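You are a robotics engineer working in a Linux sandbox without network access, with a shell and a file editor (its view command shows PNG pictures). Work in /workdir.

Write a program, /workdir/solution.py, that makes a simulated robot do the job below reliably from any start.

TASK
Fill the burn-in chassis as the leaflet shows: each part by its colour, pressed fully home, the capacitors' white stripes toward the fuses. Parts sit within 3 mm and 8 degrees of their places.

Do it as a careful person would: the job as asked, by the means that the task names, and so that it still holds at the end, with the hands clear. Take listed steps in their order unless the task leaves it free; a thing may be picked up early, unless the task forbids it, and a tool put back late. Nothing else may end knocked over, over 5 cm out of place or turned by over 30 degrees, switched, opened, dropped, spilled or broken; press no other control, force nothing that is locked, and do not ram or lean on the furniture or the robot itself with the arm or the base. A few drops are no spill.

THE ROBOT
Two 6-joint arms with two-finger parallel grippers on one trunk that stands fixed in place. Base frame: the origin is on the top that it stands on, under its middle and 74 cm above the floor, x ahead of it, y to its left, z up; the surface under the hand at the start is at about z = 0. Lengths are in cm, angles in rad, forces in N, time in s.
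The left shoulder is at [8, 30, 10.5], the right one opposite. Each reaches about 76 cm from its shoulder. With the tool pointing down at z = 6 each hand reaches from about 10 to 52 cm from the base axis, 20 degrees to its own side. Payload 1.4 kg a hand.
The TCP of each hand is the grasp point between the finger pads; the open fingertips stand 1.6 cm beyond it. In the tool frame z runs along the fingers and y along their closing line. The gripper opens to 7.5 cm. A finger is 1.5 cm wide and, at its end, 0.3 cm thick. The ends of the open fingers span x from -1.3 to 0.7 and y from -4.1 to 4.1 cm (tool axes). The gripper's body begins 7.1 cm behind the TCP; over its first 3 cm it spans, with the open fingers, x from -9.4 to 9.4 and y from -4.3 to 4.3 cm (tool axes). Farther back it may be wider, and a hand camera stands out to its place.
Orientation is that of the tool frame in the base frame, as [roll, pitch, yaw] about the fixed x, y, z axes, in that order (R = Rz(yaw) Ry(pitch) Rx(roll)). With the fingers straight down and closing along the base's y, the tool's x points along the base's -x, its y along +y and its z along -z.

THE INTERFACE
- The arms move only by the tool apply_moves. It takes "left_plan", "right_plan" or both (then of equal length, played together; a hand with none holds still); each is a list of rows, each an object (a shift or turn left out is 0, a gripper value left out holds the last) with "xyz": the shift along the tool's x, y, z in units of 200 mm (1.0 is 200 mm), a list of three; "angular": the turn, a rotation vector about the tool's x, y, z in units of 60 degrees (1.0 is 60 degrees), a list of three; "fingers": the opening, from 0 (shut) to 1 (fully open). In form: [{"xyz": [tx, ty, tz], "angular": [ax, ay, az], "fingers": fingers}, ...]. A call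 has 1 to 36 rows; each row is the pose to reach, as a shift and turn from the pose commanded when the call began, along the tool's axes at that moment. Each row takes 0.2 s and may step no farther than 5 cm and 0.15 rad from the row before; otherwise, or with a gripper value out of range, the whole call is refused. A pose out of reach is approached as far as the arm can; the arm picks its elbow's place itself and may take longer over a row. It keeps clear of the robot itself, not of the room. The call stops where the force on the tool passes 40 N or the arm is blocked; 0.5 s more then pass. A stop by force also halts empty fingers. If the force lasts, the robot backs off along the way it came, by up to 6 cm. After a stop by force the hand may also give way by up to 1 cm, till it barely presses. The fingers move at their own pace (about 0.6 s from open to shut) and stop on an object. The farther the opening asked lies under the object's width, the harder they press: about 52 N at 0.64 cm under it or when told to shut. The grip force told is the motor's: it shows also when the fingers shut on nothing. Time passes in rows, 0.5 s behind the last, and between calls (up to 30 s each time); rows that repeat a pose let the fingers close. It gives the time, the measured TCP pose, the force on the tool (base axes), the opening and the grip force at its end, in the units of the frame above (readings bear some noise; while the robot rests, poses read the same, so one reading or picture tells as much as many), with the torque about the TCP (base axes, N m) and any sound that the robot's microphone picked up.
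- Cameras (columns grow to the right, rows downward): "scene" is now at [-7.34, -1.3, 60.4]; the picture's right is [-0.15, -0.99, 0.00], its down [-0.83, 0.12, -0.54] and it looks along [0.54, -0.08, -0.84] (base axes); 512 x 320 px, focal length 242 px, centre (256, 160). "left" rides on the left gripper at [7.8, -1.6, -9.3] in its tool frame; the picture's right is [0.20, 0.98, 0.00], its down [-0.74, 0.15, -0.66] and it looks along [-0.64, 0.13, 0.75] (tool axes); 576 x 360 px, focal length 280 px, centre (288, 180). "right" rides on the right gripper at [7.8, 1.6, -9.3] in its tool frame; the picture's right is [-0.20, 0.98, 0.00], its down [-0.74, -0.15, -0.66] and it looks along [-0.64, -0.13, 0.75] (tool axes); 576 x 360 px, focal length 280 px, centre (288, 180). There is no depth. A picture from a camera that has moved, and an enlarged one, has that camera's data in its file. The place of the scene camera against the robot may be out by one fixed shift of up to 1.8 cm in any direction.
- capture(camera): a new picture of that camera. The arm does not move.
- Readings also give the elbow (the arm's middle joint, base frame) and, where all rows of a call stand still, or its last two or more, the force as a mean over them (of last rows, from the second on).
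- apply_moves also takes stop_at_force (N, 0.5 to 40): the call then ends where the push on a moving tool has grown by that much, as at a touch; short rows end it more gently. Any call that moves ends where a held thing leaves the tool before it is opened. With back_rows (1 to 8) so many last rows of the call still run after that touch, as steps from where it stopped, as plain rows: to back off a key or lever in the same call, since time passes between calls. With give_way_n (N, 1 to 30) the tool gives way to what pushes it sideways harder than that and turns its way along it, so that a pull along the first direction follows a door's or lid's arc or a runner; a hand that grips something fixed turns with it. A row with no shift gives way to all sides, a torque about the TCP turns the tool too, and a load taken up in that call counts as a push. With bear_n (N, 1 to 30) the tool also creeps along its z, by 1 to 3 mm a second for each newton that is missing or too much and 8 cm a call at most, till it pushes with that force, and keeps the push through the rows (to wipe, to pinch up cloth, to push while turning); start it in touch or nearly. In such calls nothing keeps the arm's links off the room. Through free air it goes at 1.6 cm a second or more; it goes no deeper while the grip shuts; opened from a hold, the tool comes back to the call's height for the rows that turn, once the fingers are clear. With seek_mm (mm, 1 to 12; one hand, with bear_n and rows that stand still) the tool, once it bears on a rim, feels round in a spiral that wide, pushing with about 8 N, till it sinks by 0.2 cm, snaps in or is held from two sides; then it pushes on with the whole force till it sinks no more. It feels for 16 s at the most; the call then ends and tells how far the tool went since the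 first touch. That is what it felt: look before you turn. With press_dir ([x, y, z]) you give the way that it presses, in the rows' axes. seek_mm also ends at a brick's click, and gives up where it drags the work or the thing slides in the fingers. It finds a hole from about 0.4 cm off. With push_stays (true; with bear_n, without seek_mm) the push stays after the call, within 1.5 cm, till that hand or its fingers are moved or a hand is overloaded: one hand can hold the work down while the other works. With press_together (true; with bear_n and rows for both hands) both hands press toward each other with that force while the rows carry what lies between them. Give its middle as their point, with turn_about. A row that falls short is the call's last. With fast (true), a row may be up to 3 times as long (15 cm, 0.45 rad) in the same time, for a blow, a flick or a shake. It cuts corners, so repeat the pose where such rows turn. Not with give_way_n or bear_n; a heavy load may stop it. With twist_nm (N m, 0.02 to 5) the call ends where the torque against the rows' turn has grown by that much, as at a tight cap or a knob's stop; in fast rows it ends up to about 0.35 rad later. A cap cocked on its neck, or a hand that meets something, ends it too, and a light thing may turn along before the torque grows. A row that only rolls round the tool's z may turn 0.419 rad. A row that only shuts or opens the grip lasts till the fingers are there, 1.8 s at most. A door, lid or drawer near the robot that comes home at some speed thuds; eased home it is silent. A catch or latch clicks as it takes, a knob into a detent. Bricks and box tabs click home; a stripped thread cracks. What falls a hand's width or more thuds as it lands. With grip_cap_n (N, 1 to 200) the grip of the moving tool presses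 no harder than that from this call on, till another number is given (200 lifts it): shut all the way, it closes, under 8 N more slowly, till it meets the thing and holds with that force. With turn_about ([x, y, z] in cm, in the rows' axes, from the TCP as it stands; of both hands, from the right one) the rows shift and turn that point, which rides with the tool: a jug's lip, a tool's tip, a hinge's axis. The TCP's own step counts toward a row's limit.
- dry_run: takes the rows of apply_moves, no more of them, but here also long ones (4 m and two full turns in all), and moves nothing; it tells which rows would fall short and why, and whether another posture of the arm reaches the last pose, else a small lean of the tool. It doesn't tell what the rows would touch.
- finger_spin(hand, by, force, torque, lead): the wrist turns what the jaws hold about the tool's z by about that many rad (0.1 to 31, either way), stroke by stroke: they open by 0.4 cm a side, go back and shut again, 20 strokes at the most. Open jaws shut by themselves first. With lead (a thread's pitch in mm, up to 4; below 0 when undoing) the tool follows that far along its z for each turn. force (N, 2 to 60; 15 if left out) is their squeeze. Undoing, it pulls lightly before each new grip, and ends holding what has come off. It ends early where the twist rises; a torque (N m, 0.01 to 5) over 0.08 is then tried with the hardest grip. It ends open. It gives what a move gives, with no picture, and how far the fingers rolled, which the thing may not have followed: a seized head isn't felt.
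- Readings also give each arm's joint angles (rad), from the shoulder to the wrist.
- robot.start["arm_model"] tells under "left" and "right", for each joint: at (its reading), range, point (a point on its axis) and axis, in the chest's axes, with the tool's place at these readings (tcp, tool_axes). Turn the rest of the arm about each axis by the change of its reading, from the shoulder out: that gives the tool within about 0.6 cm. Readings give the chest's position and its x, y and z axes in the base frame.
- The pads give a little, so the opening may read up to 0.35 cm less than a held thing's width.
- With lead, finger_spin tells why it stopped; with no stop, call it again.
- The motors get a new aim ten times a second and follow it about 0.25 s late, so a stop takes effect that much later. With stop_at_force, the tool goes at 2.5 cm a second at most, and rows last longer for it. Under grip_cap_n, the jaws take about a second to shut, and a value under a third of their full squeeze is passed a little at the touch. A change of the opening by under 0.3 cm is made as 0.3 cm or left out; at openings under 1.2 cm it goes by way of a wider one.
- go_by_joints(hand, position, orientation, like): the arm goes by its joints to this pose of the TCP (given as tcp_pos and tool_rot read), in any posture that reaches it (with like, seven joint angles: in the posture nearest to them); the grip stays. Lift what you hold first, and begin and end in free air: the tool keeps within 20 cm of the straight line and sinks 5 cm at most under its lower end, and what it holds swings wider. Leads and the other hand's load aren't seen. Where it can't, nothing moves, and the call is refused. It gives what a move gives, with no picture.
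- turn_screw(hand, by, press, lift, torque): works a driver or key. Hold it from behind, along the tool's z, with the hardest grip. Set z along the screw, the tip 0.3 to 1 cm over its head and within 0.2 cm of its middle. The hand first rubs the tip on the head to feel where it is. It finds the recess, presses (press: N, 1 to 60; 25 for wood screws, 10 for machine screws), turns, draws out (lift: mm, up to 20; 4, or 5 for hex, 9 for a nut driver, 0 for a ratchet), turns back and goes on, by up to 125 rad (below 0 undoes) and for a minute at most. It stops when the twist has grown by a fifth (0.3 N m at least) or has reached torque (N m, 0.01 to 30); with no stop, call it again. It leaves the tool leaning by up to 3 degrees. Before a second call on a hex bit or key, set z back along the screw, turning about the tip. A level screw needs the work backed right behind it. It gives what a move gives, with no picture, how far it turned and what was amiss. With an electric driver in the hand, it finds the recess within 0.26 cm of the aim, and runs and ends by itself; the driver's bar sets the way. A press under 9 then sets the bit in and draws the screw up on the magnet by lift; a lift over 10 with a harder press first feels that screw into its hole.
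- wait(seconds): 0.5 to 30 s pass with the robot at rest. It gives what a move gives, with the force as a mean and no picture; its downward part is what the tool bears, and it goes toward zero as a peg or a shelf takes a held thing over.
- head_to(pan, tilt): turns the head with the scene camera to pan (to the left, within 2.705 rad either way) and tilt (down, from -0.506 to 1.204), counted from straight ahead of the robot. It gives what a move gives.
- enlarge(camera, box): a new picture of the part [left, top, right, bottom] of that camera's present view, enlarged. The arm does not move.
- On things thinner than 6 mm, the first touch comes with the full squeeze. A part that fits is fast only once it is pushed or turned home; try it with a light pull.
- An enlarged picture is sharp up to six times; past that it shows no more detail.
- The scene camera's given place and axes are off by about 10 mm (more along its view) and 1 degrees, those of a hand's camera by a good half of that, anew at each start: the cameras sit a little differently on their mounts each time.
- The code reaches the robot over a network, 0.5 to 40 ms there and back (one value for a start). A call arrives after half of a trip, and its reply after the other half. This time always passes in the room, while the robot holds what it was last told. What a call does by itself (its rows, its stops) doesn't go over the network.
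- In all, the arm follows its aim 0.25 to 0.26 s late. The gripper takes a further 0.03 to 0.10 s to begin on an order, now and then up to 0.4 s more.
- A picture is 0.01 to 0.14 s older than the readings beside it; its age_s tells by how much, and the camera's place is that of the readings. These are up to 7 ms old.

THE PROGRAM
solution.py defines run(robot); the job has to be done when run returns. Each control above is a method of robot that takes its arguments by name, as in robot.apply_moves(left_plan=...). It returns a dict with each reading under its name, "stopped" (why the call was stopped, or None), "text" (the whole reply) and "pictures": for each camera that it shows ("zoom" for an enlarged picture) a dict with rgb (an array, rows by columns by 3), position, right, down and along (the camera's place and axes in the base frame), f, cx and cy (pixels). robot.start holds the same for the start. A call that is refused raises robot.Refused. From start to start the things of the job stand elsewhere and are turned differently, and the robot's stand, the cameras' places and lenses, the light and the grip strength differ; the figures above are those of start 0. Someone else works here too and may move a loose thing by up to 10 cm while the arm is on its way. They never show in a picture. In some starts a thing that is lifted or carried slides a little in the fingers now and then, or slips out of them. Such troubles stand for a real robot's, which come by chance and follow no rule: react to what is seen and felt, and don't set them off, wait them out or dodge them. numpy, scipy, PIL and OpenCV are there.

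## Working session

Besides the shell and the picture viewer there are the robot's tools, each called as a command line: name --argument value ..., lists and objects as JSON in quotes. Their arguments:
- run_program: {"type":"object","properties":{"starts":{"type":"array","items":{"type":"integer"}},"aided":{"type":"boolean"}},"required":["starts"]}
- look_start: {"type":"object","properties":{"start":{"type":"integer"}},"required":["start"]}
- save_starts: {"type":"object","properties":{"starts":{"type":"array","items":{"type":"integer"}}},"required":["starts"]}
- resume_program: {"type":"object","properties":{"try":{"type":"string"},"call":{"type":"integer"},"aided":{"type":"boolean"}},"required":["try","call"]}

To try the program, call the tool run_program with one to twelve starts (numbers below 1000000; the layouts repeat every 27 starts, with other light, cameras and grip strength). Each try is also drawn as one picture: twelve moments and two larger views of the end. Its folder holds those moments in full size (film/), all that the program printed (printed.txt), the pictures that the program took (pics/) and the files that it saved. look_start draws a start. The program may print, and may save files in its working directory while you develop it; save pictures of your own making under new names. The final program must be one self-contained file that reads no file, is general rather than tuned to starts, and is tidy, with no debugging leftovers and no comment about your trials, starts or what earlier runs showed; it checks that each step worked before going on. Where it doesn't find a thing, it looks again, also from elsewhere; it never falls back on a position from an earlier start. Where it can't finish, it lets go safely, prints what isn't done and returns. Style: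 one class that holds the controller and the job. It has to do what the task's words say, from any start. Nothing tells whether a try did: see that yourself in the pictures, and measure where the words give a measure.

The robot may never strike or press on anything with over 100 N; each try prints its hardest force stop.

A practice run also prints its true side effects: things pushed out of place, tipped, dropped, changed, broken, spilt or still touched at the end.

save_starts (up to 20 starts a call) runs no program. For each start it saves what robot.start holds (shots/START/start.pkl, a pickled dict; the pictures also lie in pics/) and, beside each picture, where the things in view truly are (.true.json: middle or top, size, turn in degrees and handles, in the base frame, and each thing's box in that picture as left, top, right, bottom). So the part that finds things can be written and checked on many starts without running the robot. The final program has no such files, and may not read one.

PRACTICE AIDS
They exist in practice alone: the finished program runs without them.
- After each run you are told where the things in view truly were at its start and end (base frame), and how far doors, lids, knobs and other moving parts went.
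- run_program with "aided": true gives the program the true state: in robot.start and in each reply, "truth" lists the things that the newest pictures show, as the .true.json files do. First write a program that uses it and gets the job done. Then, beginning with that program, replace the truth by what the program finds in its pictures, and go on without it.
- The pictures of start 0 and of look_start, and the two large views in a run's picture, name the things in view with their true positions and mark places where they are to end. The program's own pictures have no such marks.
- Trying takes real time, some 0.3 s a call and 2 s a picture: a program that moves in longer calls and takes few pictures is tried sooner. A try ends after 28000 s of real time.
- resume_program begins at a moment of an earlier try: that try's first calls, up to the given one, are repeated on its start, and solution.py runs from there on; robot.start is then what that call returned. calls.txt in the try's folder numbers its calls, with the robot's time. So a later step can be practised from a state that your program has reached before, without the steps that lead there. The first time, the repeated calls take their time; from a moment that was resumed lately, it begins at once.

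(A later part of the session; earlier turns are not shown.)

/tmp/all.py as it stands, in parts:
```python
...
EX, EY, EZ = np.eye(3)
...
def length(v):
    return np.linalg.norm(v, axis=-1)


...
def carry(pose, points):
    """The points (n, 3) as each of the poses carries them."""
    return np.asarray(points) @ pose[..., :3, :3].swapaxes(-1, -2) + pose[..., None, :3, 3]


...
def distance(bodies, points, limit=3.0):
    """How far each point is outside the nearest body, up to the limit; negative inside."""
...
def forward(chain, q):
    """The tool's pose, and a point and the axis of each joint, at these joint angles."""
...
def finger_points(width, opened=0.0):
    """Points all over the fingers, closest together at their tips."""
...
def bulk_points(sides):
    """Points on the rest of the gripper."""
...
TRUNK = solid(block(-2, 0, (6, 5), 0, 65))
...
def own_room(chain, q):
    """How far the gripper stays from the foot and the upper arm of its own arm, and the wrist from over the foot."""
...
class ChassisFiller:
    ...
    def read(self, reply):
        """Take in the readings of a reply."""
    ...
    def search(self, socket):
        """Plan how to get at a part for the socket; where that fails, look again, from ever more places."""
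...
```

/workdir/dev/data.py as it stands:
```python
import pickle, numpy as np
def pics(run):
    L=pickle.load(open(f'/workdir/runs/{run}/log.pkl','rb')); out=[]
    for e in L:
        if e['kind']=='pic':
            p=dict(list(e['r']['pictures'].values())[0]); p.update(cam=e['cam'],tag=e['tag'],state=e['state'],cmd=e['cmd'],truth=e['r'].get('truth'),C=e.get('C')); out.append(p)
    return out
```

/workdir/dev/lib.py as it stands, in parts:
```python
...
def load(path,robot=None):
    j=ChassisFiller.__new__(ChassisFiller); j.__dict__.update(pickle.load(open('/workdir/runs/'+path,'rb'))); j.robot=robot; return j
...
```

```bash
cd /workdir && cat > dev/t56.py <<'EOF'
exec(open('/workdir/dev/lib.py').read())
import pickle,re
D=pickle.load(open('/workdir/runs/048_start142/dry.pkl','rb'))
rows=[]
for name,path,text in D['log']:
    ch=D['chains'][name]
    if text.startswith('every row'): rows+=[(name,q,0) for q in path[-8::2]]+[(name,path[-1],0)]; continue
    m=re.search(r'short: row ([\d, ]+)',text)
    if not m: continue
    first=int(m.group(1).split(',')[0])
    if "robot's body" in text.split(';')[0]:
        rows.append((name,path[first-1],1)); rows.append((name,path[first-2],0.5))
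def feats(name,q):
    ch=D['chains'][name]; pose,points,axes=forward(ch,q)
    side=-1 if name=='left' else 1
    P=np.r_[bulk_points([side]),finger_points(7.5)]
    hand=carry(pose,P)
    foot,sh,el=points[:3]
    def seg(a,b):
        t=(np.sum((hand-a)*(b-a),-1)/length(b-a)**2).clip(0,1); d=length(hand-a-t[:,None]*(b-a)); return d.min(),P[d.argmin()],hand[d.argmin()]
    return own_room(ch,q),distance([TRUNK],hand,30).min(),seg(foot-6*EZ,foot+4*EZ),seg(sh,el),seg(points[2],points[3]),hand[distance([TRUNK],hand,30).argmin()]
np.set_printoptions(precision=1)
hits=[(n,q,l) for n,q,l in rows if l==1]
print(D['chains']['left'].points)
F=[(feats(n,q),n,q) for n,q,l in hits]
for f,n,q in sorted(F,key=lambda x:-x[0][0]):
    print(n[0],'own %.1f trunk %.1f'%f[:2],f[5],'foot %.1f'%f[2][0],f[2][1],f[2][2],'up %.1f'%f[3][0],'fore %.1f'%f[4][0],q)
EOF
python3 dev/t56.py
```

```text
[[ 6.  30.   6.4]
 [ 8.  30.  10.5]
 [19.2 29.9 34.4]
 [44.4 29.6 35.4]
 [48.3 29.6 28. ]
 [44.3 29.6 24.5]]
r own 20.2 trunk -4.5 [-3.5  0.4 41.5] foot 42.8 [ -3.3  -3.2 -21. ] [-8.4 -1.7 39. ] up 26.7 fore 3.8 [ 1.9 -0.4  0.4 -2.1  1.2  0.2]
l own 20.0 trunk -3.4 [-4.6  0.2 44. ] foot 38.6 [ 10.   -3.6 -11.8] [ 2.8 -2.1 31.7] up 26.5 fore 1.2 [-2.  -0.3  0.1 -1.2 -0.8  0.9]
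r own 19.0 trunk -4.7 [-2.4  0.3 39.5] foot 37.6 [ 10.    1.4 -11.8] [ 8.1  1.5 30.8] up 26.2 fore 3.1 [ 1.9 -0.4  0.5 -2.1  1.  -1.3]
l own 18.4 trunk -3.5 [-0.1 -1.5 38.2] foot 38.7 [ 10.   -3.6 -11.8] [ 2.2 -0.  34.5] up 25.2 fore 2.6 [-2.  -0.3  0.1 -1.3 -1.   1.1]
l own 17.9 trunk 2.1 [ 2.7 -7.1 14.6] foot 37.4 [ -7.6  -1.1 -21. ] [ 2.7 -7.2 12.5] up 24.4 fore 3.0 [-1.6  0.3  0.7 -2.5 -1.  -1.6]
r own 17.1 trunk -2.8 [ 0.5  2.2 10.3] foot 28.7 [ 10.   -0.8 -11.8] [ 2.8 -1.5 11.2] up 24.2 fore 1.1 [ 1.6 -0.3  0.5 -0.7  0.8  0.7]
l own 16.5 trunk -5.0 [-1.2  0.  22.1] foot 31.9 [10.   0.8 -9.6] [-3.6  1.7 21.6] up 23.0 fore 1.5 [-1.8 -0.4  0.1 -0.2 -0.9 -1. ]
r own 16.1 trunk -4.9 [-2.7 -0.1 23. ] foot 26.5 [ 0.7 -6.  -4.9] [ 8.5 -5.3 19.8] up 22.6 fore 2.9 [ 1.5 -0.5  0.5 -0.3  0.3  1.3]
l own 16.1 trunk -5.0 [-2.1 -0.  32.2] foot 29.2 [ 0.7  6.  -4.9] [ 9.9  4.3 23.9] up 22.5 fore 2.7 [-1.7 -0.4  0.2  0.  -1.  -1.4]
r own 15.9 trunk -0.1 [ 2.8  4.9 11.4] foot 35.0 [ 10.   -0.8 -11.8] [ 2.8  4.9 11.4] up 24.3 fore 3.5 [ 1.8  0.3 -0.  -0.7  1.1 -0. ]
r own 15.9 trunk -4.8 [-0.8 -0.2 31.5] foot 35.4 [ 10.    3.6 -11.8] [ 0.4 -1.3 30.3] up 23.4 fore 2.4 [ 2.  -0.3  0.1 -1.   1.1 -0.6]
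l own 15.8 trunk -4.7 [-2.2  0.3 25.5] foot 30.6 [ 0.7  6.  -4.9] [ 4.5  2.8 24.4] up 22.3 fore 2.9 [-1.9 -0.4  0.2 -0.1 -1.  -1.5]
l own 15.6 trunk -4.8 [-0.8  0.2 30.8] foot 28.3 [ 0.7  6.  -4.9] [-1.5  6.8 24.6] up 22.1 fore 1.5 [-2.1 -0.4  0.2 -0.  -0.7 -1.2]
r own 15.3 trunk -4.9 [-0.9  0.  25.6] foot 30.1 [10.  -0.8 -7.4] [ 1.8 -1.8 20.2] up 22.2 fore 2.1 [ 1.8 -0.3  0.1 -0.1  1.   1.1]
l own 15.3 trunk -4.9 [-3.1 -0.1 34.5] foot 34.1 [ 10.   -3.6 -11.8] [ 3.4  4.6 33.1] up 21.8 fore 1.6 [-2.  -0.3  0.1 -0.7 -0.9  0.9]
l own 15.1 trunk -4.9 [-1.7 -0.1 25.8] foot 32.4 [-5.3 -6.  -4.9] [-2.2  2.3 25.1] up 21.6 fore 1.9 [-2.  -0.3  0.1 -0.1 -0.7  1.4]
l own 14.8 trunk 1.5 [-1.8 -6.5 21.9] foot 33.7 [ 10.    0.8 -11.8] [11.8 -2.2 18.3] up 23.2 fore 3.8 [-1.7  0.1  0.6 -2.6 -1.2  1.7]
l own 14.8 trunk -4.7 [-0.9 -0.3 34.3] foot 27.3 [ 0.7 -6.  -4.9] [ 2.3  6.6 24. ] up 21.3 fore 3.0 [-1.9 -0.5  0.2 -0.  -0.1  1.2]
l own 14.6 trunk -4.7 [-2.4 -0.3 34.8] foot 28.1 [ 0.7 -6.  -4.9] [ 2.2  6.1 24.7] up 21.1 fore 2.7 [-1.9 -0.4  0.2 -0.  -0.3  1.2]
r own 14.2 trunk -3.8 [ 0.2 -0.8 14.2] foot 21.6 [ 0.7 -6.  -4.9] [11.  -9.2 12.9] up 19.2 fore 2.3 [ 1.4 -0.4  0.6 -0.2  0.5  1.5]
l own 13.9 trunk -4.8 [-2.2  0.2 37.9] foot 28.7 [ 10.   -3.6 -11.8] [-0.   6.9 26.2] up 20.4 fore 1.9 [-2.  -0.3  0.1 -0.4 -0.6  0.3]
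l own 12.5 trunk -2.9 [ 1.1 -1.3 14.9] foot 21.4 [ -1.2  -3.2 -21. ] [11.4 10.2 16.6] up 19.0 fore 2.7 [-1.4 -0.5  1.2 -1.6  0.4  0.9]
r own 10.0 trunk -4.7 [-2.5 -0.3 28.7] foot 22.4 [ 10.   -0.8 -11.8] [ 0.8 -9.7 18.3] up 18.9 fore 2.6 [ 1.8 -0.4  0.4 -0.2  1.2  0.9]
r own 9.1 trunk -5.0 [-1.8 -0.  32.7] foot 24.8 [10.  -0.8 -7.4] [ -5.2 -11.4  22.3] up 18.0 fore 1.4 [ 2.2 -0.4  0.1 -0.   0.9  0.7]
r own 9.1 trunk -4.8 [-0.9  0.2 32.3] foot 25.4 [10.  -0.8 -7.4] [-2.4 -9.4 22.8] up 17.8 fore 1.8 [ 1.9 -0.3  0.1 -0.1  0.6  0.6]
l own 8.3 trunk -4.8 [-1.6  0.2 33.1] foot 27.0 [10.  -3.6 -9.6] [ 5.4 11.4 29.9] up 14.8 fore 2.2 [-2.  -0.4  0.1 -0.1 -1.   0.4]
l own 7.2 trunk -5.0 [-1.1  0.  20.8] foot 21.6 [10.  -3.6 -7.4] [ 2.8 13.4 23.9] up 13.7 fore 2.8 [-1.8 -0.4  0.2 -0.1 -0.3  0.1]
r own 6.7 trunk -4.9 [-1.7  0.1 23.7] foot 23.9 [10.   3.6 -7.4] [ -0.1 -11.8  24.5] up 13.6 fore 2.8 [ 2.1 -0.4  0.1 -0.   0.9  0.1]
l own 6.6 trunk -4.9 [-1.2  0.1 39.7] foot 21.5 [10.  -3.6 -7.4] [ 4.2 13.8 24.4] up 13.1 fore 2.7 [-1.8 -0.4  0.2 -0.  -0.3  0.2]
l own 4.9 trunk -4.8 [-0.9  0.2 20.6] foot 17.0 [10.  -3.6 -7.4] [ 8.3 14.6 17.2] up 11.4 fore 1.9 [-1.7 -0.3  0.5 -0.2 -0.6  0.2]
l own 1.8 trunk 2.4 [ 3.2  7.4 16. ] foot 8.1 [-5.3 -6.  -4.9] [10.3 23.2  8.8] up 6.7 fore 1.2 [-1.6 -0.5  1.1 -0.  -0.8  0.7]
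l own 1.4 trunk 24.5 [16.2 29.5 13.6] foot 6.7 [-3.4 -4.7 -1.4] [11.5 33.7  9.1] up 4.7 fore 2.8 [ 0.5 -0.7  1.   0.   0.1  1.6]
r own 1.1 trunk 18.6 [ 14.  -23.6  13.2] foot 7.1 [-3.3  6.  -4.9] [ 13.  -29.7  11.1] up 5.1 fore 3.2 [ 0.  -1.4  1.3 -0.3 -0.1 -1.5]
l own 0.8 trunk 18.1 [21.  23.1 15.6] foot 6.9 [-3.3  6.  -4.9] [12.6 32.   7.9] up 5.4 fore 2.5 [ 0.9 -1.3  1.3 -0.3  0.4 -1.2]
l own 0.5 trunk 29.3 [ 9.  34.3 15.3] foot 5.5 [-3.   5.  -2.2] [ 6.2 35.3 11.7] up 3.6 fore 2.3 [ 2.  -1.   1.1  0.1  0.2 -1.1]
r own 0.0 trunk 16.2 [ 14.2 -21.2  15.9] foot 7.2 [ 0.7  6.  -4.9] [ 13.2 -30.1  10.4] up 5.2 fore 2.6 [-0.1 -1.5  1.3 -0.3 -0.4 -1.5]
l own -0.0 trunk 19.5 [14.6 24.5  7.9] foot 6.0 [-1.3  6.  -4.9] [12.  30.5 10.6] up 4.7 fore 1.7 [ 0.9 -0.5  1.2 -0.   0.6 -0.6]
l own -0.2 trunk 11.6 [ 7.7 16.6 15.4] foot 6.0 [ -7.   -4.4 -10.1] [10.5 26.1  6.4] up 4.3 fore 2.1 [-1.1 -1.1  1.6 -0.5 -0.8  1.4]
l own -0.4 trunk 11.2 [ 9.4 16.2 21.1] foot 5.9 [ 0.7  6.  -4.9] [10.4 27.  12.9] up 4.4 fore 2.3 [ 0.  -0.9  1.1 -0.   0.4 -0.6]
r own -0.4 trunk 8.9 [  9.8 -13.9  10. ] foot 6.8 [ -9.6  -4.4 -10.1] [ 12.3 -27.3   2.5] up 5.7 fore 2.9 [-0.1 -0.2  1.5 -0.3 -1.2  0.5]
r own -0.5 trunk 9.6 [ 13.6 -13.9  22. ] foot 5.8 [-1.3  6.  -4.9] [ 11.3 -28.   11.9] up 4.1 fore 2.4 [ 0.8 -0.7  1.2 -0.   0.4 -0.7]
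r own -0.5 trunk 24.9 [ 16.6 -29.9   6.9] foot 6.5 [-6.3 -5.7 -4. ] [ 10.2 -34.9  10.8] up 4.4 fore 2.5 [-1.1 -0.3  1.1  0.  -0.3  1.6]
r own -0.5 trunk 15.3 [ 18.3 -20.3  13.4] foot 6.0 [-1.3  6.  -4.9] [ 11.9 -28.9   9.9] up 4.3 fore 3.0 [ 0.5 -1.4  1.3 -0.3  0.2 -1.1]
l own -0.6 trunk 17.9 [20.  22.9 21.1] foot 6.9 [-5.3  6.  -4.9] [12.5 32.1  9.8] up 5.2 fore 1.9 [ 1.1 -1.4  1.3 -0.2  0.7 -1.1]
r own -0.6 trunk 13.6 [ 17.6 -16.4  13.7] foot 6.2 [-7.3 -6.  -4.9] [ 11.7 -28.   11.7] up 4.3 fore 3.1 [ 0.4 -0.8  1.1 -0.1 -0.   2. ]
r own -0.7 trunk 24.0 [ 12.7 -29.    7.2] foot 6.1 [ 0.7 -5.4 -3.1] [ 11.5 -32.6  10.3] up 4.2 fore 2.3 [-1.  -0.3  1.1 -0.  -0.4  0.5]
l own -0.7 trunk 18.6 [18.6 23.6 10.5] foot 4.9 [ 0.7 -4.   1.6] [10.8 29.1  6.4] up 4.1 fore 2.8 [ 0.1 -0.5  1.  -0.   0.1  0.7]
r own -0.7 trunk 21.0 [ 20.2 -26.   13.9] foot 4.8 [-0.6 -4.   1.6] [ 10.4 -31.8   5.4] up 3.7 fore 2.9 [-0.8 -0.6  1.1 -0.1  0.   1.2]
r own -0.8 trunk 15.3 [  8.5 -20.3  26.5] foot 4.9 [-1.3  6.  -4.9] [ 10.6 -29.5  11.7] up 3.5 fore 2.6 [ 0.7 -1.3  1.2 -0.1  0.4 -0.8]
r own -0.8 trunk 15.5 [ 14.6 -20.5  24.7] foot 5.3 [ 10.   -0.8 -11.8] [  9.9 -33.6  10. ] up 4.8 fore 4.0 [ 0.4 -1.6  1.5 -0.9  1.2 -0. ]
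l own -0.8 trunk 12.1 [13.6 17.1 19.1] foot 6.4 [ 0.7 -4.3 -0.1] [10.9 26.4 12.2] up 4.4 fore 2.7 [-0.6 -1.2  0.9  0.1 -0.   0.6]
r own -0.8 trunk 4.0 [ 3.7 -9.  18.4] foot 5.8 [ 0.7 -6.  -4.9] [  8.3 -24.7   9.4] up 4.1 fore 1.9 [ 1.5 -0.6  1.2 -0.   0.7  1.9]
l own -0.9 trunk 28.5 [11.  33.5  7.8] foot 5.8 [-1.3  4.2  0.8] [ 9.6 34.5  6.8] up 4.0 fore 2.3 [ 1.8 -0.2  1.   0.1  0.4 -0.5]
l own -0.9 trunk 3.2 [ 7.2  7.9 16.4] foot 5.6 [ 10.   -3.6 -11.8] [10.2 26.3  4.7] up 6.1 fore 2.5 [-1.8 -1.5  1.6 -1.  -0.4  0.5]
r own -1.0 trunk 6.8 [ 10.8 -10.1  17.1] foot 5.3 [ 0.7 -4.3  0.4] [ 11.2 -28.9   6.7] up 4.2 fore 1.9 [ 1.1 -0.2  1.1  0.   0.5  1.4]
l own -1.0 trunk 30.0 [-2.1 48.6  9.9] foot 6.3 [-1.   5.7 -4. ] [ 5.2 36.2 11.7] up 4.1 fore 1.8 [ 2.2 -0.4  1.1  0.1  0.5 -0.4]
r own -1.0 trunk 7.9 [ 11.1 -12.9  21.5] foot 8.0 [10.  -0.8 -7.4] [  6.1 -22.    3.1] up 6.7 fore 1.7 [ 1.2 -1.   1.4 -0.7  0.6  0.8]
l own -1.1 trunk 9.2 [ 9.5 14.2 19.8] foot 5.4 [-0.5  5.  -2.2] [ 9.3 25.8 10.9] up 3.7 fore 2.4 [-0.2 -0.6  1.1  0.1  0.3 -0.7]
l own -1.1 trunk 8.2 [ 7.4 13.2 18.8] foot 4.8 [ 0.7 -5.4 -3.1] [ 7.9 26.5 13. ] up 3.3 fore 2.7 [-1.5 -1.3  1.   0.  -0.1  0.9]
l own -1.3 trunk 30.0 [ 4.4 52.8  8.1] foot 5.2 [0.7 4.  1.6] [ 5.7 35.1  8.1] up 4.0 fore 2.6 [ 1.7 -0.3  0.9  0.1  0.  -0.6]
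r own -1.7 trunk 18.2 [ 14.3 -23.2   6.8] foot 5.4 [ 0.7 -6.  -4.9] [  9.4 -34.2  10.6] up 4.4 fore 2.2 [ 0.1 -0.9  1.3 -0.   0.8  1.7]
r own -1.7 trunk 15.3 [ 17.1 -20.3  29.2] foot 5.5 [ 10.   -0.8 -11.8] [ 10.  -31.5  13.9] up 4.2 fore 3.4 [ 0.4 -1.3  1.2 -0.6  1.1  0.3]
l own -1.7 trunk 13.2 [12.5 18.2 24.1] foot 5.8 [-9.6 -4.4 -5.9] [10.5 31.5 13.7] up 4.6 fore 1.3 [-0.6 -1.1  1.2  0.1 -0.7  1.9]
l own -1.8 trunk 10.1 [11.3 15.1 16.3] foot 5.6 [ 0.7 -6.  -4.9] [ 7.7 25.2 12.6] up 4.2 fore 2.6 [-0.6 -1.1  1.1 -0.1  0.4  1.1]
r own -2.0 trunk 30.0 [  3.8 -36.   11.6] foot 6.0 [-9.6 -4.4 -8. ] [  5.6 -36.   10.4] up 4.3 fore 2.2 [-2.1 -0.6  1.3 -0.1 -0.8  1.6]
l own -2.2 trunk 6.2 [10.2 10.7 21.9] foot 4.6 [ 10.    0.8 -11.8] [10.1 28.3 11.8] up 3.2 fore 3.6 [-1.1 -1.   1.2 -0.5 -1.1 -0.3]
r own -2.5 trunk 11.7 [ 15.7 -15.7  18.1] foot 6.3 [ 0.7  5.7 -4. ] [ 11.9 -28.3  11.6] up 4.0 fore 1.7 [ 0.8 -0.3  1.1  0.   0.6 -0.3]
r own -2.5 trunk 24.0 [ -3.1 -29.   -0.4] foot 4.2 [0.7 4.  1.6] [  3.3 -33.2   2.2] up 4.0 fore 3.2 [-2.5  0.   1.  -0.2  0.  -0.5]
r own -2.7 trunk 22.3 [ 11.1 -27.3  14.9] foot 4.2 [10.  -0.8 -7.4] [  8.9 -32.4  12.2] up 2.5 fore 2.6 [-0.4 -1.1  1.1 -0.4  0.4  0.2]
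r own -2.9 trunk 23.1 [  9.1 -28.1  15.2] foot 4.4 [ 10.   -0.8 -11.8] [  8.1 -32.1  13.7] up 3.5 fore 3.3 [-1.4 -1.5  1.2 -0.4 -1.1 -0.4]
l own -2.9 trunk 4.3 [ 8.1  9.3 17.4] foot 5.6 [ 10.   -3.6 -11.8] [ 8.1 24.9 11. ] up 3.6 fore 3.0 [-1.2 -1.7  1.3 -0.8  0.2  0.3]
l own -3.0 trunk 11.4 [15.4 16.2 17.7] foot 6.4 [10.  -1.4 -9.6] [10.3 28.1 14.7] up 3.5 fore 2.2 [ 0.  -0.8  1.  -0.1  1.1  0.8]
l own -3.0 trunk 26.5 [12.  31.5 13.6] foot 6.0 [10.  -1.4 -9.6] [ 9.9 33.7 13.1] up 3.5 fore 1.9 [ 1.1 -0.7  1.  -0.2  1.   0.6]
l own -3.0 trunk 17.5 [16.7 22.5 32.7] foot 4.9 [10.  -3.6 -7.4] [ 8.  31.9 14.5] up 3.3 fore 2.5 [-0.2 -1.3  1.  -0.1 -0.9 -0.3]
l own -3.0 trunk 13.8 [17.8 18.8 18.2] foot 5.7 [10.  -1.4 -9.6] [10.  28.6 14.1] up 3.5 fore 2.2 [ 0.3 -1.1  1.  -0.2  1.1  0.7]
r own -3.1 trunk 9.2 [ 12.  -14.2  10.1] foot 5.2 [  6.5  -1.5 -11.8] [  5.  -24.9   8.7] up 3.7 fore 1.9 [ 1.3 -1.6  1.5 -0.6  0.6  0.7]
l own -3.1 trunk 18.1 [13.4 23.1 14.5] foot 4.8 [ 6.5  1.5 -9.4] [10.1 28.4 12.1] up 3.8 fore 2.9 [ 1.2 -1.6  1.3 -0.3  0.3 -0.4]
r own -3.1 trunk 2.1 [ 5.8 -7.1 19.8] foot 5.1 [ 10.    3.6 -11.8] [  6.5 -25.2  12. ] up 3.4 fore 3.6 [ 1.8 -1.   1.2 -0.5  1.1  0.2]
l own -3.2 trunk 17.7 [12.2 22.7 20. ] foot 5.5 [ 0.7 -5.4 -3.1] [ 9.3 31.5 14.6] up 4.2 fore 2.7 [ 0.  -1.5  1.   0.   0.1  1.2]
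r own -3.3 trunk 8.6 [  3.  -13.6  15.6] foot 6.9 [  0.8  -4.4 -10.1] [  7.8 -25.1  14.9] up 5.7 fore 3.3 [ 0.7 -1.9  1.4 -0.5 -0.   1.1]
l own -3.4 trunk 19.0 [13.7 24.  17.9] foot 6.2 [ 0.7  5.4 -3.1] [ 9.4 35.1 11.4] up 4.2 fore 2.9 [ 0.9 -1.   1.1 -0.   0.2 -0.3]
r own -3.4 trunk 21.9 [  9.9 -26.9  21.8] foot 7.5 [0.7 4.  1.6] [ 12.9 -32.9   6.9] up 1.5 fore 2.4 [-0.3 -0.7  1.   0.   0.3  0.1]
r own -3.4 trunk 27.7 [  7.  -32.7  -0.6] foot 3.1 [10.   3.6 -7.4] [  7.  -32.7  -0.6] up 8.5 fore 3.3 [-1.6 -0.   1.2 -0.2 -1.1 -1.8]
l own -3.5 trunk 13.0 [16.6 18.  18.4] foot 4.9 [ 10.   -3.6 -11.8] [10.7 28.7 10.6] up 3.0 fore 3.5 [-0.5 -0.8  1.1 -0.4 -1.1 -0.3]
r own -3.6 trunk 4.0 [ 8.  -7.3 12. ] foot 4.8 [ 10.    3.6 -11.8] [  8.7 -26.   10.6] up 2.9 fore 3.2 [ 1.1 -1.   1.3 -0.7 -0.1 -0.3]
l own -3.7 trunk 26.7 [ 1.4 31.7  0.4] foot 2.6 [10.  -1.4 -7.4] [ 6.2 32.6  1.4] up 6.3 fore 2.4 [ 2.2  0.3  1.1 -0.3  1.   1.1]
r own -3.8 trunk 10.3 [ 10.3 -15.3  31.2] foot 3.6 [10.   1.4 -7.4] [  7.1 -28.1  13.2] up 1.9 fore 1.9 [ 1.  -1.2  1.1 -0.2  0.7  0.4]
l own -3.9 trunk 15.4 [11.6 20.4 33.5] foot 3.7 [10.   0.8 -7.4] [ 7.6 30.5 13.7] up 2.3 fore 1.3 [-0.7 -1.3  1.  -0.  -0.9 -0.7]
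l own -3.9 trunk 6.0 [ 8.4 11.  19.1] foot 3.1 [10.   0.8 -7.4] [ 4.  27.6 10.1] up 1.7 fore 1.1 [-1.2 -0.6  1.1  0.1 -0.8 -1.1]
l own -4.1 trunk 4.6 [ 8.6  7.5 15.3] foot 6.4 [10.  -3.6 -7.4] [ 5.4 24.8 14.1] up 1.1 fore 1.8 [-1.2 -0.2  0.9  0.1 -0.7 -0.5]
r own -4.1 trunk 17.4 [ 13.  -22.4  33.4] foot 5.4 [10.   3.6 -7.4] [  2.9 -28.9  14.7] up 0.8 fore 2.2 [ 0.4 -1.4  1.  -0.   0.4  0.2]
r own -4.1 trunk 13.7 [ 17.6 -18.7  16.8] foot 4.0 [10.  -0.8 -9.6] [  8.5 -28.7  13.2] up 2.5 fore 2.8 [ 0.1 -1.2  1.2 -0.5 -0.4 -0.1]
r own -4.1 trunk 6.6 [ 10.6 -11.3  26.3] foot 7.5 [10.   3.6 -7.4] [  8.1 -29.8  17.6] up 2.4 fore 2.1 [ 1.1 -0.8  1.   0.   0.8  0.2]
l own -4.3 trunk 18.9 [22.5 23.9  6.6] foot 8.0 [10.   0.8 -9.6] [12.3 30.6 15.2] up 2.5 fore 2.8 [ 0.7 -0.1  1.   0.   1.2  0.6]
l own -4.3 trunk 3.9 [ 7.6  8.9 15.5] foot 3.3 [10.   0.8 -7.4] [ 4.  27.3 10.5] up 2.0 fore 1.1 [-1.3 -0.4  1.1  0.1 -0.8 -1.1]
r own -4.4 trunk 13.7 [ 17.5 -18.7   2.9] foot 6.1 [10.   3.6 -7.4] [ 10.  -29.2  14.9] up 2.1 fore 2.8 [ 0.6 -0.3  1.1 -0.2  0.3 -0.2]
r own -4.4 trunk 15.0 [ 15.1 -20.    9.2] foot 5.3 [ 0.7 -5.4 -3.1] [ 11.3 -29.8  10.4] up 3.5 fore 2.3 [-0.3 -0.7  1.1 -0.  -0.4  0.2]
l own -4.4 trunk 10.1 [13.9 15.1  8.4] foot 3.9 [10.  -3.6 -7.4] [ 8.9 27.7 11.4] up 2.1 fore 2.3 [-0.4 -0.9  1.1 -0.3  0.5  0.5]
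r own -4.5 trunk 15.7 [ 17.7 -20.7  25.7] foot 4.7 [10.   3.6 -7.4] [  8.4 -30.5  14.4] up 2.0 fore 2.0 [ 0.3 -0.8  1.1 -0.2  0.6  0.1]
l own -4.5 trunk 22.7 [20.3 27.7 10.1] foot 4.9 [ 0.7  5.7 -4. ] [10.2 32.6 11. ] up 3.1 fore 1.7 [ 1.  -0.5  1.1  0.1  0.5 -0.1]
r own -4.6 trunk 2.5 [ 5.4 -7.5  9.6] foot 3.6 [10.   1.4 -7.4] [  7.  -26.6   9.3] up 1.5 fore 1.6 [ 1.4 -0.1  1.1  0.   1.   1. ]
r own -4.7 trunk 5.1 [  7.5 -10.1  17.6] foot 4.4 [10.   3.6 -7.4] [  7.5 -29.5  14.6] up 1.8 fore 2.0 [ 1.7 -1.1  1.1 -0.1  0.7  0.2]
l own -4.7 trunk 11.9 [15.9 16.3 13.2] foot 5.8 [10.   0.8 -7.4] [ 9.6 28.6 14.7] up 2.2 fore 1.6 [ 0.1 -0.4  1.   0.   0.9  0.6]
l own -4.9 trunk 21.2 [21.1 26.2 21.6] foot 4.4 [10.  -3.6 -7.4] [ 5.2 29.4 14.7] up 1.6 fore 2.9 [ 0.4 -1.4  1.  -0.1  0.2  0.4]
l own -5.2 trunk 1.9 [ 5.9  6.9 21.8] foot 5.3 [10.  -1.4 -7.4] [ 3.8 27.9 14.7] up 0.8 fore 2.0 [-1.4 -0.6  1.   0.  -0.5 -0.5]
r own -5.3 trunk 27.8 [  7.8 -32.8  14.5] foot 5.3 [10.  -0.8 -7.4] [  7.8 -32.8  14.5] up 2.9 fore 3.0 [-1.8 -0.8  1.1 -0.3 -0.2  0.1]
l own -5.4 trunk 16.9 [14.3 21.9 24.5] foot 3.4 [10.   0.8 -7.4] [ 8.4 27.6  8.4] up 2.6 fore 2.2 [-0.2 -1.2  1.2 -0.3 -0.5 -0.6]
l own -5.4 trunk 10.3 [13.9 15.3 26.7] foot 3.1 [10.   0.8 -7.4] [ 6.  28.5 13.1] up 1.6 fore 1.1 [-1.4 -1.2  1.   0.1 -0.9 -0.9]
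r own -6.4 trunk 6.6 [ 10.2 -11.6   7.6] foot 3.8 [ 10.   -0.8 -11.8] [  5.5 -27.7  13.4] up 2.3 fore 2.2 [ 0.5 -1.   1.3 -0.5 -0.6 -0. ]
```

```bash
cd /workdir && cat > dev/t57.py <<'EOF'
exec(open('/workdir/dev/t56.py').read().split("np.set_printoptions(precision=1)")[0])
import matplotlib; matplotlib.use('Agg')
EOF
python3 dev/t57.py 2>&1 | tail -1
cat > dev/t57.py <<'EOF'
exec(open('/workdir/dev/t56.py').read().split("np.set_printoptions(precision=1)")[0])
free=[(n,q) for n,q,l in rows if l<1]
own=np.array([own_room(D['chains'][n],q) for n,q in free]); 
hit=np.array([own_room(D['chains'][n],q) for n,q,l in rows if l==1])
for a in np.arange(-6,3,0.5): print(a,((own>=a)&(own<a+.5)).sum(),((hit>=a)&(hit<a+.5)).sum())
P=np.concatenate([carry(forward(D['chains'][n],q)[0],bulk_points([-1 if n=='left' else 1])) for n,q in free])
img=np.full((500,1000,3),255,np.uint8)
for p in P:
    if abs(p[1])<20: cv2.circle(img,(int(200+p[0]*10),int(450-p[2]*10)),1,(0,0,0),-1)
    if p[2]<9: cv2.circle(img,(int(750-p[1]*6),int(400-p[0]*6)),1,(0,0,0),-1)
cv2.circle(img,(276,450-61),5,(0,0,255),2); cv2.circle(img,(int(750-9.1*6),int(400-7.6*6)),5,(0,0,255),2)
cv2.imwrite('/tmp/a.png',img)
EOF
python3 dev/t57.py; grep -n "meet" runs/047_start142/out.txt | cut -c1-250 | head; grep -n "meet" runs/04[0-7]_start*/out.txt | grep -v plan_meeting | cut -c1-200 | head -20
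```

```text
ModuleNotFoundError: No module named 'matplotlib'
-6.0 1 0
-5.5 1 4
-5.0 6 6
-4.5 4 9
-4.0 12 6
-3.5 10 9
-3.0 13 7
-2.5 18 3
-2.0 24 4
-1.5 17 6
-1.0 42 12
-0.5 41 6
0.0 39 1
0.5 49 2
1.0 49 2
1.5 48 1
2.0 35 0
2.5 44 0
9:[  85  129.2]   meeting [ 0.5  -0.51  0.71 -0.72 -0.71 -0.81] lean  18 roll -30 at [0.61 0.   2.32] room 0.51
44:[ 159  224.9]   meeting [-0.52 -0.87  0.95 -0.83  0.88  0.51] lean  18 roll   0 at [0.61 0.   1.77] room 0.51
76:[ 221  307.5]   meeting [ 0.25 -0.28  0.65 -0.41 -0.8   1.51] lean  36 roll -60 at [1.16 0.   2.04] room 0.36
117:[ 307  411.9]   meeting [-1.03 -0.82  1.08 -1.33  0.44  0.22] lean  18 roll  30 at [0.61 0.   2.32] room 0.58
150:[ 375  506.9]   meeting [-0.71 -0.6   0.85 -1.03  0.76  0.15] lean  18 roll  90 at [0.46 0.   1.88] room 0.45
186:[ 464  631.6]   meeting [ 0.26 -0.51  0.79 -0.43 -0.65  1.02] lean 150 roll  90 at [-0.75  0.    1.75] room 0.78
194:[ 478  653.6]   meeting [-0.42 -1.2   1.14 -0.91  0.77  0.97] lean   0 roll 180 at [0.  0.  1.4] room 0.65
342:[ 796 1021.2]   meeting [ 0.29 -0.7   1.08 -0.42 -0.79  1.41] lean-150 roll -90 at [0.64 0.   1.57] room 0.44
350:[ 811 1046.8]   meeting [-0.09 -0.53  0.82 -0.58  0.99 -1.28] lean   0 roll 180 at [0.   0.   1.74] room 0.74
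513:[1129 1454.6]   !! apply_moves None ["left hand out of reach, approached as far as the arm can: row 4 (row 4: the arm would meet the robot's body; short by 0.9 cm and 0.122 rad)"]
runs/041_start66/out.txt:14:[1288 2027.5]   meeting [ 0.26 -0.65  1.1  -0.46 -0.89  1.35] lean-150 roll -90 at [0.64 0.   1.57] room 0.48
runs/041_start66/out.txt:22:[1304 2057.3]   meeting [-0.32 -0.56  1.01 -1.31  0.96 -1.76] lean   0 roll 180 at [0.   0.   1.74] room 0.70
runs/042_start66/out.txt:11:[ 407  589.5]   meeting [-0.06 -0.66  1.09 -0.81  0.82 -1.72] lean   0 roll -90 at [0.   0.   1.87] room 0.51
runs/042_start66/out.txt:41:[ 469  685.7]   meeting [ 0.29 -0.39  0.8  -0.5  -0.95  0.51] lean -90 roll  30 at [0.89 0.   1.1 ] room 0.49
runs/045_start108/out.txt:9:[  86  138.5]   meeting [ 0.38 -0.17  0.51 -0.35 -0.76  1.74] lean   0 roll-150 at [0.   0.   1.87] room 0.60
runs/045_start108/out.txt:42:[ 153  229.3]   meeting [-0.3  -0.46  0.75 -0.36  0.77 -1.29] lean  18 roll   0 at [0.61 0.   1.77] room 0.72
runs/045_start108/out.txt:76:[ 232  345.1]   meeting [ 0.25 -0.14  0.43 -0.38 -0.85  1.63] lean  36 roll -60 at [1.16 0.   2.04] room 0.73
runs/045_start108/out.txt:108:[ 295  434.8]   meeting [-1.03 -0.73  1.11 -1.4   0.52  1.6 ] lean -90 roll-150 at [0.89 0.   1.1 ] room 0.65
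runs/045_start108/out.txt:116:[ 311  465.1]   meeting [ 0.27 -0.42  0.67 -0.46 -0.47  1.69] lean  36 roll -60 at [1.16 0.   2.04] room 1.00
runs/045_start108/out.txt:220:[ 532  745.5]   meeting [-0.55 -0.38  0.67 -0.17  0.47 -1.49] lean  18 roll  90 at [0.46 0.   1.88] room 0.33
runs/045_start108/out.txt:281:[ 667  920.1]   meeting [-0.72 -0.9   1.03 -0.94  0.74  0.53] lean   0 roll -90 at [0.   0.   1.19] room 0.59
runs/045_start108/out.txt:348:[ 801 1086.2]   meeting [-0.76 -0.89  1.13 -1.2   0.67 -0.13] lean-150 roll -90 at [0.56 0.   1.42] room 0.30
runs/045_start108/out.txt:356:[ 816 1112.8]   meeting [ 0.24 -0.51  0.86 -0.67 -0.94  1.74] lean   0 roll   0 at [0.   0.   1.02] room 0.35
runs/045_start108/out.txt:387:[ 876 1190.4]   meeting [ 0.19 -0.77  1.15 -0.53  0.9  -1.37] lean   0 roll  90 at [0.   0.   1.57] room 0.48
runs/045_start108/out.txt:439:[1006 1376.1]   meeting [ 0.03 -0.08  0.4  -0.29  0.71 -0.85] lean   0 roll  90 at [0.   0.   1.57] room 0.39
runs/045_start109/out.txt:46:[ 154  212.2]   meeting [-0.5  -0.34  0.51 -0.43  1.05  1.64] lean  36 roll -30 at [1.16 0.   2.04] room 0.23
runs/045_start109/out.txt:87:[ 247  337.0]   meeting [-0.05 -0.64  1.15 -1.28 -0.78  1.75] lean  36 roll   0 at [1.16 0.   2.04] room 0.52
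runs/045_start109/out.txt:95:[ 261  361.6]   meeting [-1.09 -0.65  1.1  -1.56  0.16  1.46] lean -90 roll  60 at [0.89 0.   1.1 ] room 0.75
runs/045_start109/out.txt:103:[ 275  387.9]   meeting [ 0.38 -0.37  0.84 -0.23 -0.69  1.07] lean  36 roll -60 at [1.16 0.   2.04] room 0.82
runs/045_start109/out.txt:111:[ 291  413.2]   meeting [-0.9  -0.54  0.95 -1.67  0.31 -0.16] lean -90 roll -90 at [0.89 0.   1.1 ] room 0.72
```

View /tmp/a.png

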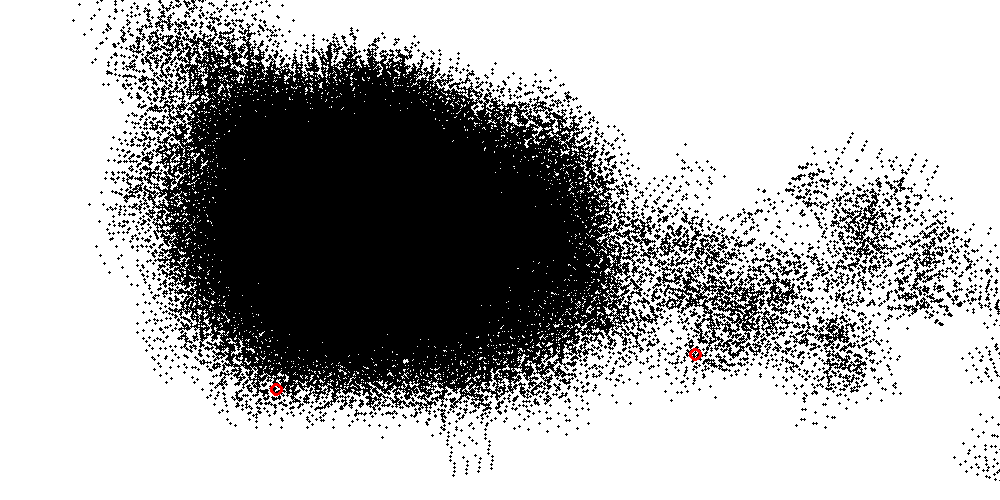

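```bash
cd /workdir && sed -n 495,530p runs/047_start142/out.txt | cut -c1-220; grep -n "would meet" runs/04[3-7]_start*/out.txt | cut -c1-240
```

```text
[1093 1403.9] SEAT F3 right lean  15 roll -91 at [ 0.01 -0.03  1.32]
[1096 1407.6]   held lean  15 roll  89 at [-0.   -0.04  1.35] score 0.70 share 0.97 shown 0.95 moved 0.05
[1096 1407.6]        err [ 0.14  0.08 -0.02]
[1099 1410.1]     pins [-1.2  -1.58  8.67 -0.87  0.62 -0.69] grip [-0.02 -0.02  1.34] err [0.01 0.03 0.07]
[1102 1412.2]     pins [ 2.06  0.91  4.79 -0.67  0.22  0.58] grip [-0.02 -0.02  1.34] err [ 0.02  0.07 -0.02]
[1105 1414.3]     pins [ 0.39  0.9   4.96 -0.45  0.63 -1.14] grip [-0.01 -0.02  1.33] err [-0.03  0.06 -0.  ]
[1106 1416.7]   press (16,)
[1107 1418.6]       F [-1.7 -0.7 12.4]
[1109 1419.3]     pins [-0.14  0.22 -5.39 -1.25  1.77 -0.38] grip [ 0.01 -0.02  1.3 ] err [-0.05  0.02  0.06]
[1109 1419.3]   press (21, 27, 33)
[1112 1425.2]       F [ 1.4  0.1 29.1]
[1116 1429.6] PRESS F3
[1118 1431.1]   proud 0.22 lean 0.7 right tilt 13 err [ 0.01 -0.04 -0.06]
[1120 1433.8]   press (np.float64(22.0), np.float64(36.0))
[1122 1437.7]       F [ 2.6  1.5 32.8]
[1125 1439.9]   proud 0.06 lean 0.7 right tilt 13 err [ 0.01 -0.04  0.04]
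[1125 1439.9] DONE F3 err [ 0.01 -0.04  0.04]
[1125 1439.9] PICK F4 left blue [-15.35  22.99   1.62] cost 2.32  lean  45 roll   0 at [0.  0.  1.1] tilt 40 open 4.6
[1129 1454.6]   !! apply_moves None ["left hand out of reach, approached as far as the arm can: row 4 (row 4: the arm would meet the robot's body; short by 0.9 cm and 0.122 rad)"]
[1131 1456.1] ** Setback: the arm fell short
[1140 1465.3] survey 1
[1140 1465.3] PICK F4 left blue [-15.35  22.99   1.62] cost 3.14  lean  45 roll   0 at [0.36 0.   1.46] tilt 40 open 4.6
[1142 1474.4]   !! apply_moves None ["left hand out of reach, approached as far as the arm can: row 4 (row 4: the arm would meet the robot's body; short by 1.2 cm and 0.14 rad)"]
[1144 1475.9] ** Setback: the arm fell short
[1152 1484.1] survey 1
[1152 1484.1] PUSH left blue [-15.35  22.99   1.62] [-7.14 -2.6   0.  ] cost 1.12 open 1.6
[1154 1494.2]   located blue fuse [-15.22  23.05   1.45] [ 0.97 -0.23 -0.05] m 1.29 err [0.04 0.01 0.13]
[1168 1516.3] survey 1
[1168 1516.3] PICK F4 left blue [-13.03  24.4    1.61] cost 2.10  lean -90 roll   0 at [0.5 0.  1.1] tilt 5 open 4.0
[1170 1521.5]   located blue fuse [-12.98  24.74   1.55] [ 0.97 -0.2  -0.14] m 1.37 err [-0.02  0.32  0.16]
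[1177 1529.5]   closed left w 2.81 lean -90 roll   0 at [0.3  0.   1.21] miss [ 0.13 -0.14 -0.1 ]
[1179 1531.4]   held lean -91 roll  -0 at [ 0.33 -0.01  1.37] score 1.20 share 0.85 shown 0.95 moved 0.17
[1179 1531.4]        err [-0.02  0.26  0.05]
[1179 1531.4] PASS left cost 1.42
[1179 1531.4]   meeting [-0.11 -0.69  1.12 -1.07  0.82 -1.54] lean   0 roll -90 at [0.   0.   1.57] room 0.44
[1181 1536.2]   held lean -92 roll  -0 at [0.32 0.   1.39] score 1.11 share 0.88 shown 0.96 moved 0.05
runs/047_start142/out.txt:513:[1129 1454.6]   !! apply_moves None ["left hand out of reach, approached as far as the arm can: row 4 (row 4: the arm would meet the robot's body; short by 0.9 cm and 0.122 rad)"]
runs/047_start142/out.txt:517:[1142 1474.4]   !! apply_moves None ["left hand out of reach, approached as far as the arm can: row 4 (row 4: the arm would meet the robot's body; short by 1.2 cm and 0.14 rad)"]
runs/047_start151/out.txt:507:[1096 1498.6]   !! apply_moves None ["right hand out of reach, approached as far as the arm can: row 3 (row 3: the arm would meet the robot's body; short by 0.3 cm and 0.07 rad)"]
runs/047_start151/out.txt:512:[1103 1512.3]   !! apply_moves None ["right hand out of reach, approached as far as the arm can: row 27 (row 27: the arm would meet the robot's body; short by 1.6 cm and 0.035 rad)"]
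runs/047_start151/out.txt:517:[1110 1525.2]   !! apply_moves None ["right hand out of reach, approached as far as the arm can: row 18 (row 18: the arm would meet the robot's body; short by 1.1 cm and 0.07 rad)"]
runs/047_start151/out.txt:522:[1117 1540.5]   !! apply_moves None ["right hand out of reach, approached as far as the arm can: row 28 (row 28: the arm would meet the robot's body; short by 1.5 cm and 0.07 rad)"]
runs/047_start151/out.txt:568:[1205 1665.3]   !! apply_moves None ["right hand out of reach, approached as far as the arm can: row 5 (row 5: the arm would meet the robot's body; short by 0.5 cm and 0.017 rad)"]
runs/047_start151/out.txt:573:[1210 1668.4]   !! apply_moves None ["right hand out of reach, approached as far as the arm can: row 4 (row 4: the arm would meet the robot's body; short by 0.9 cm and 0.035 rad)"]
```

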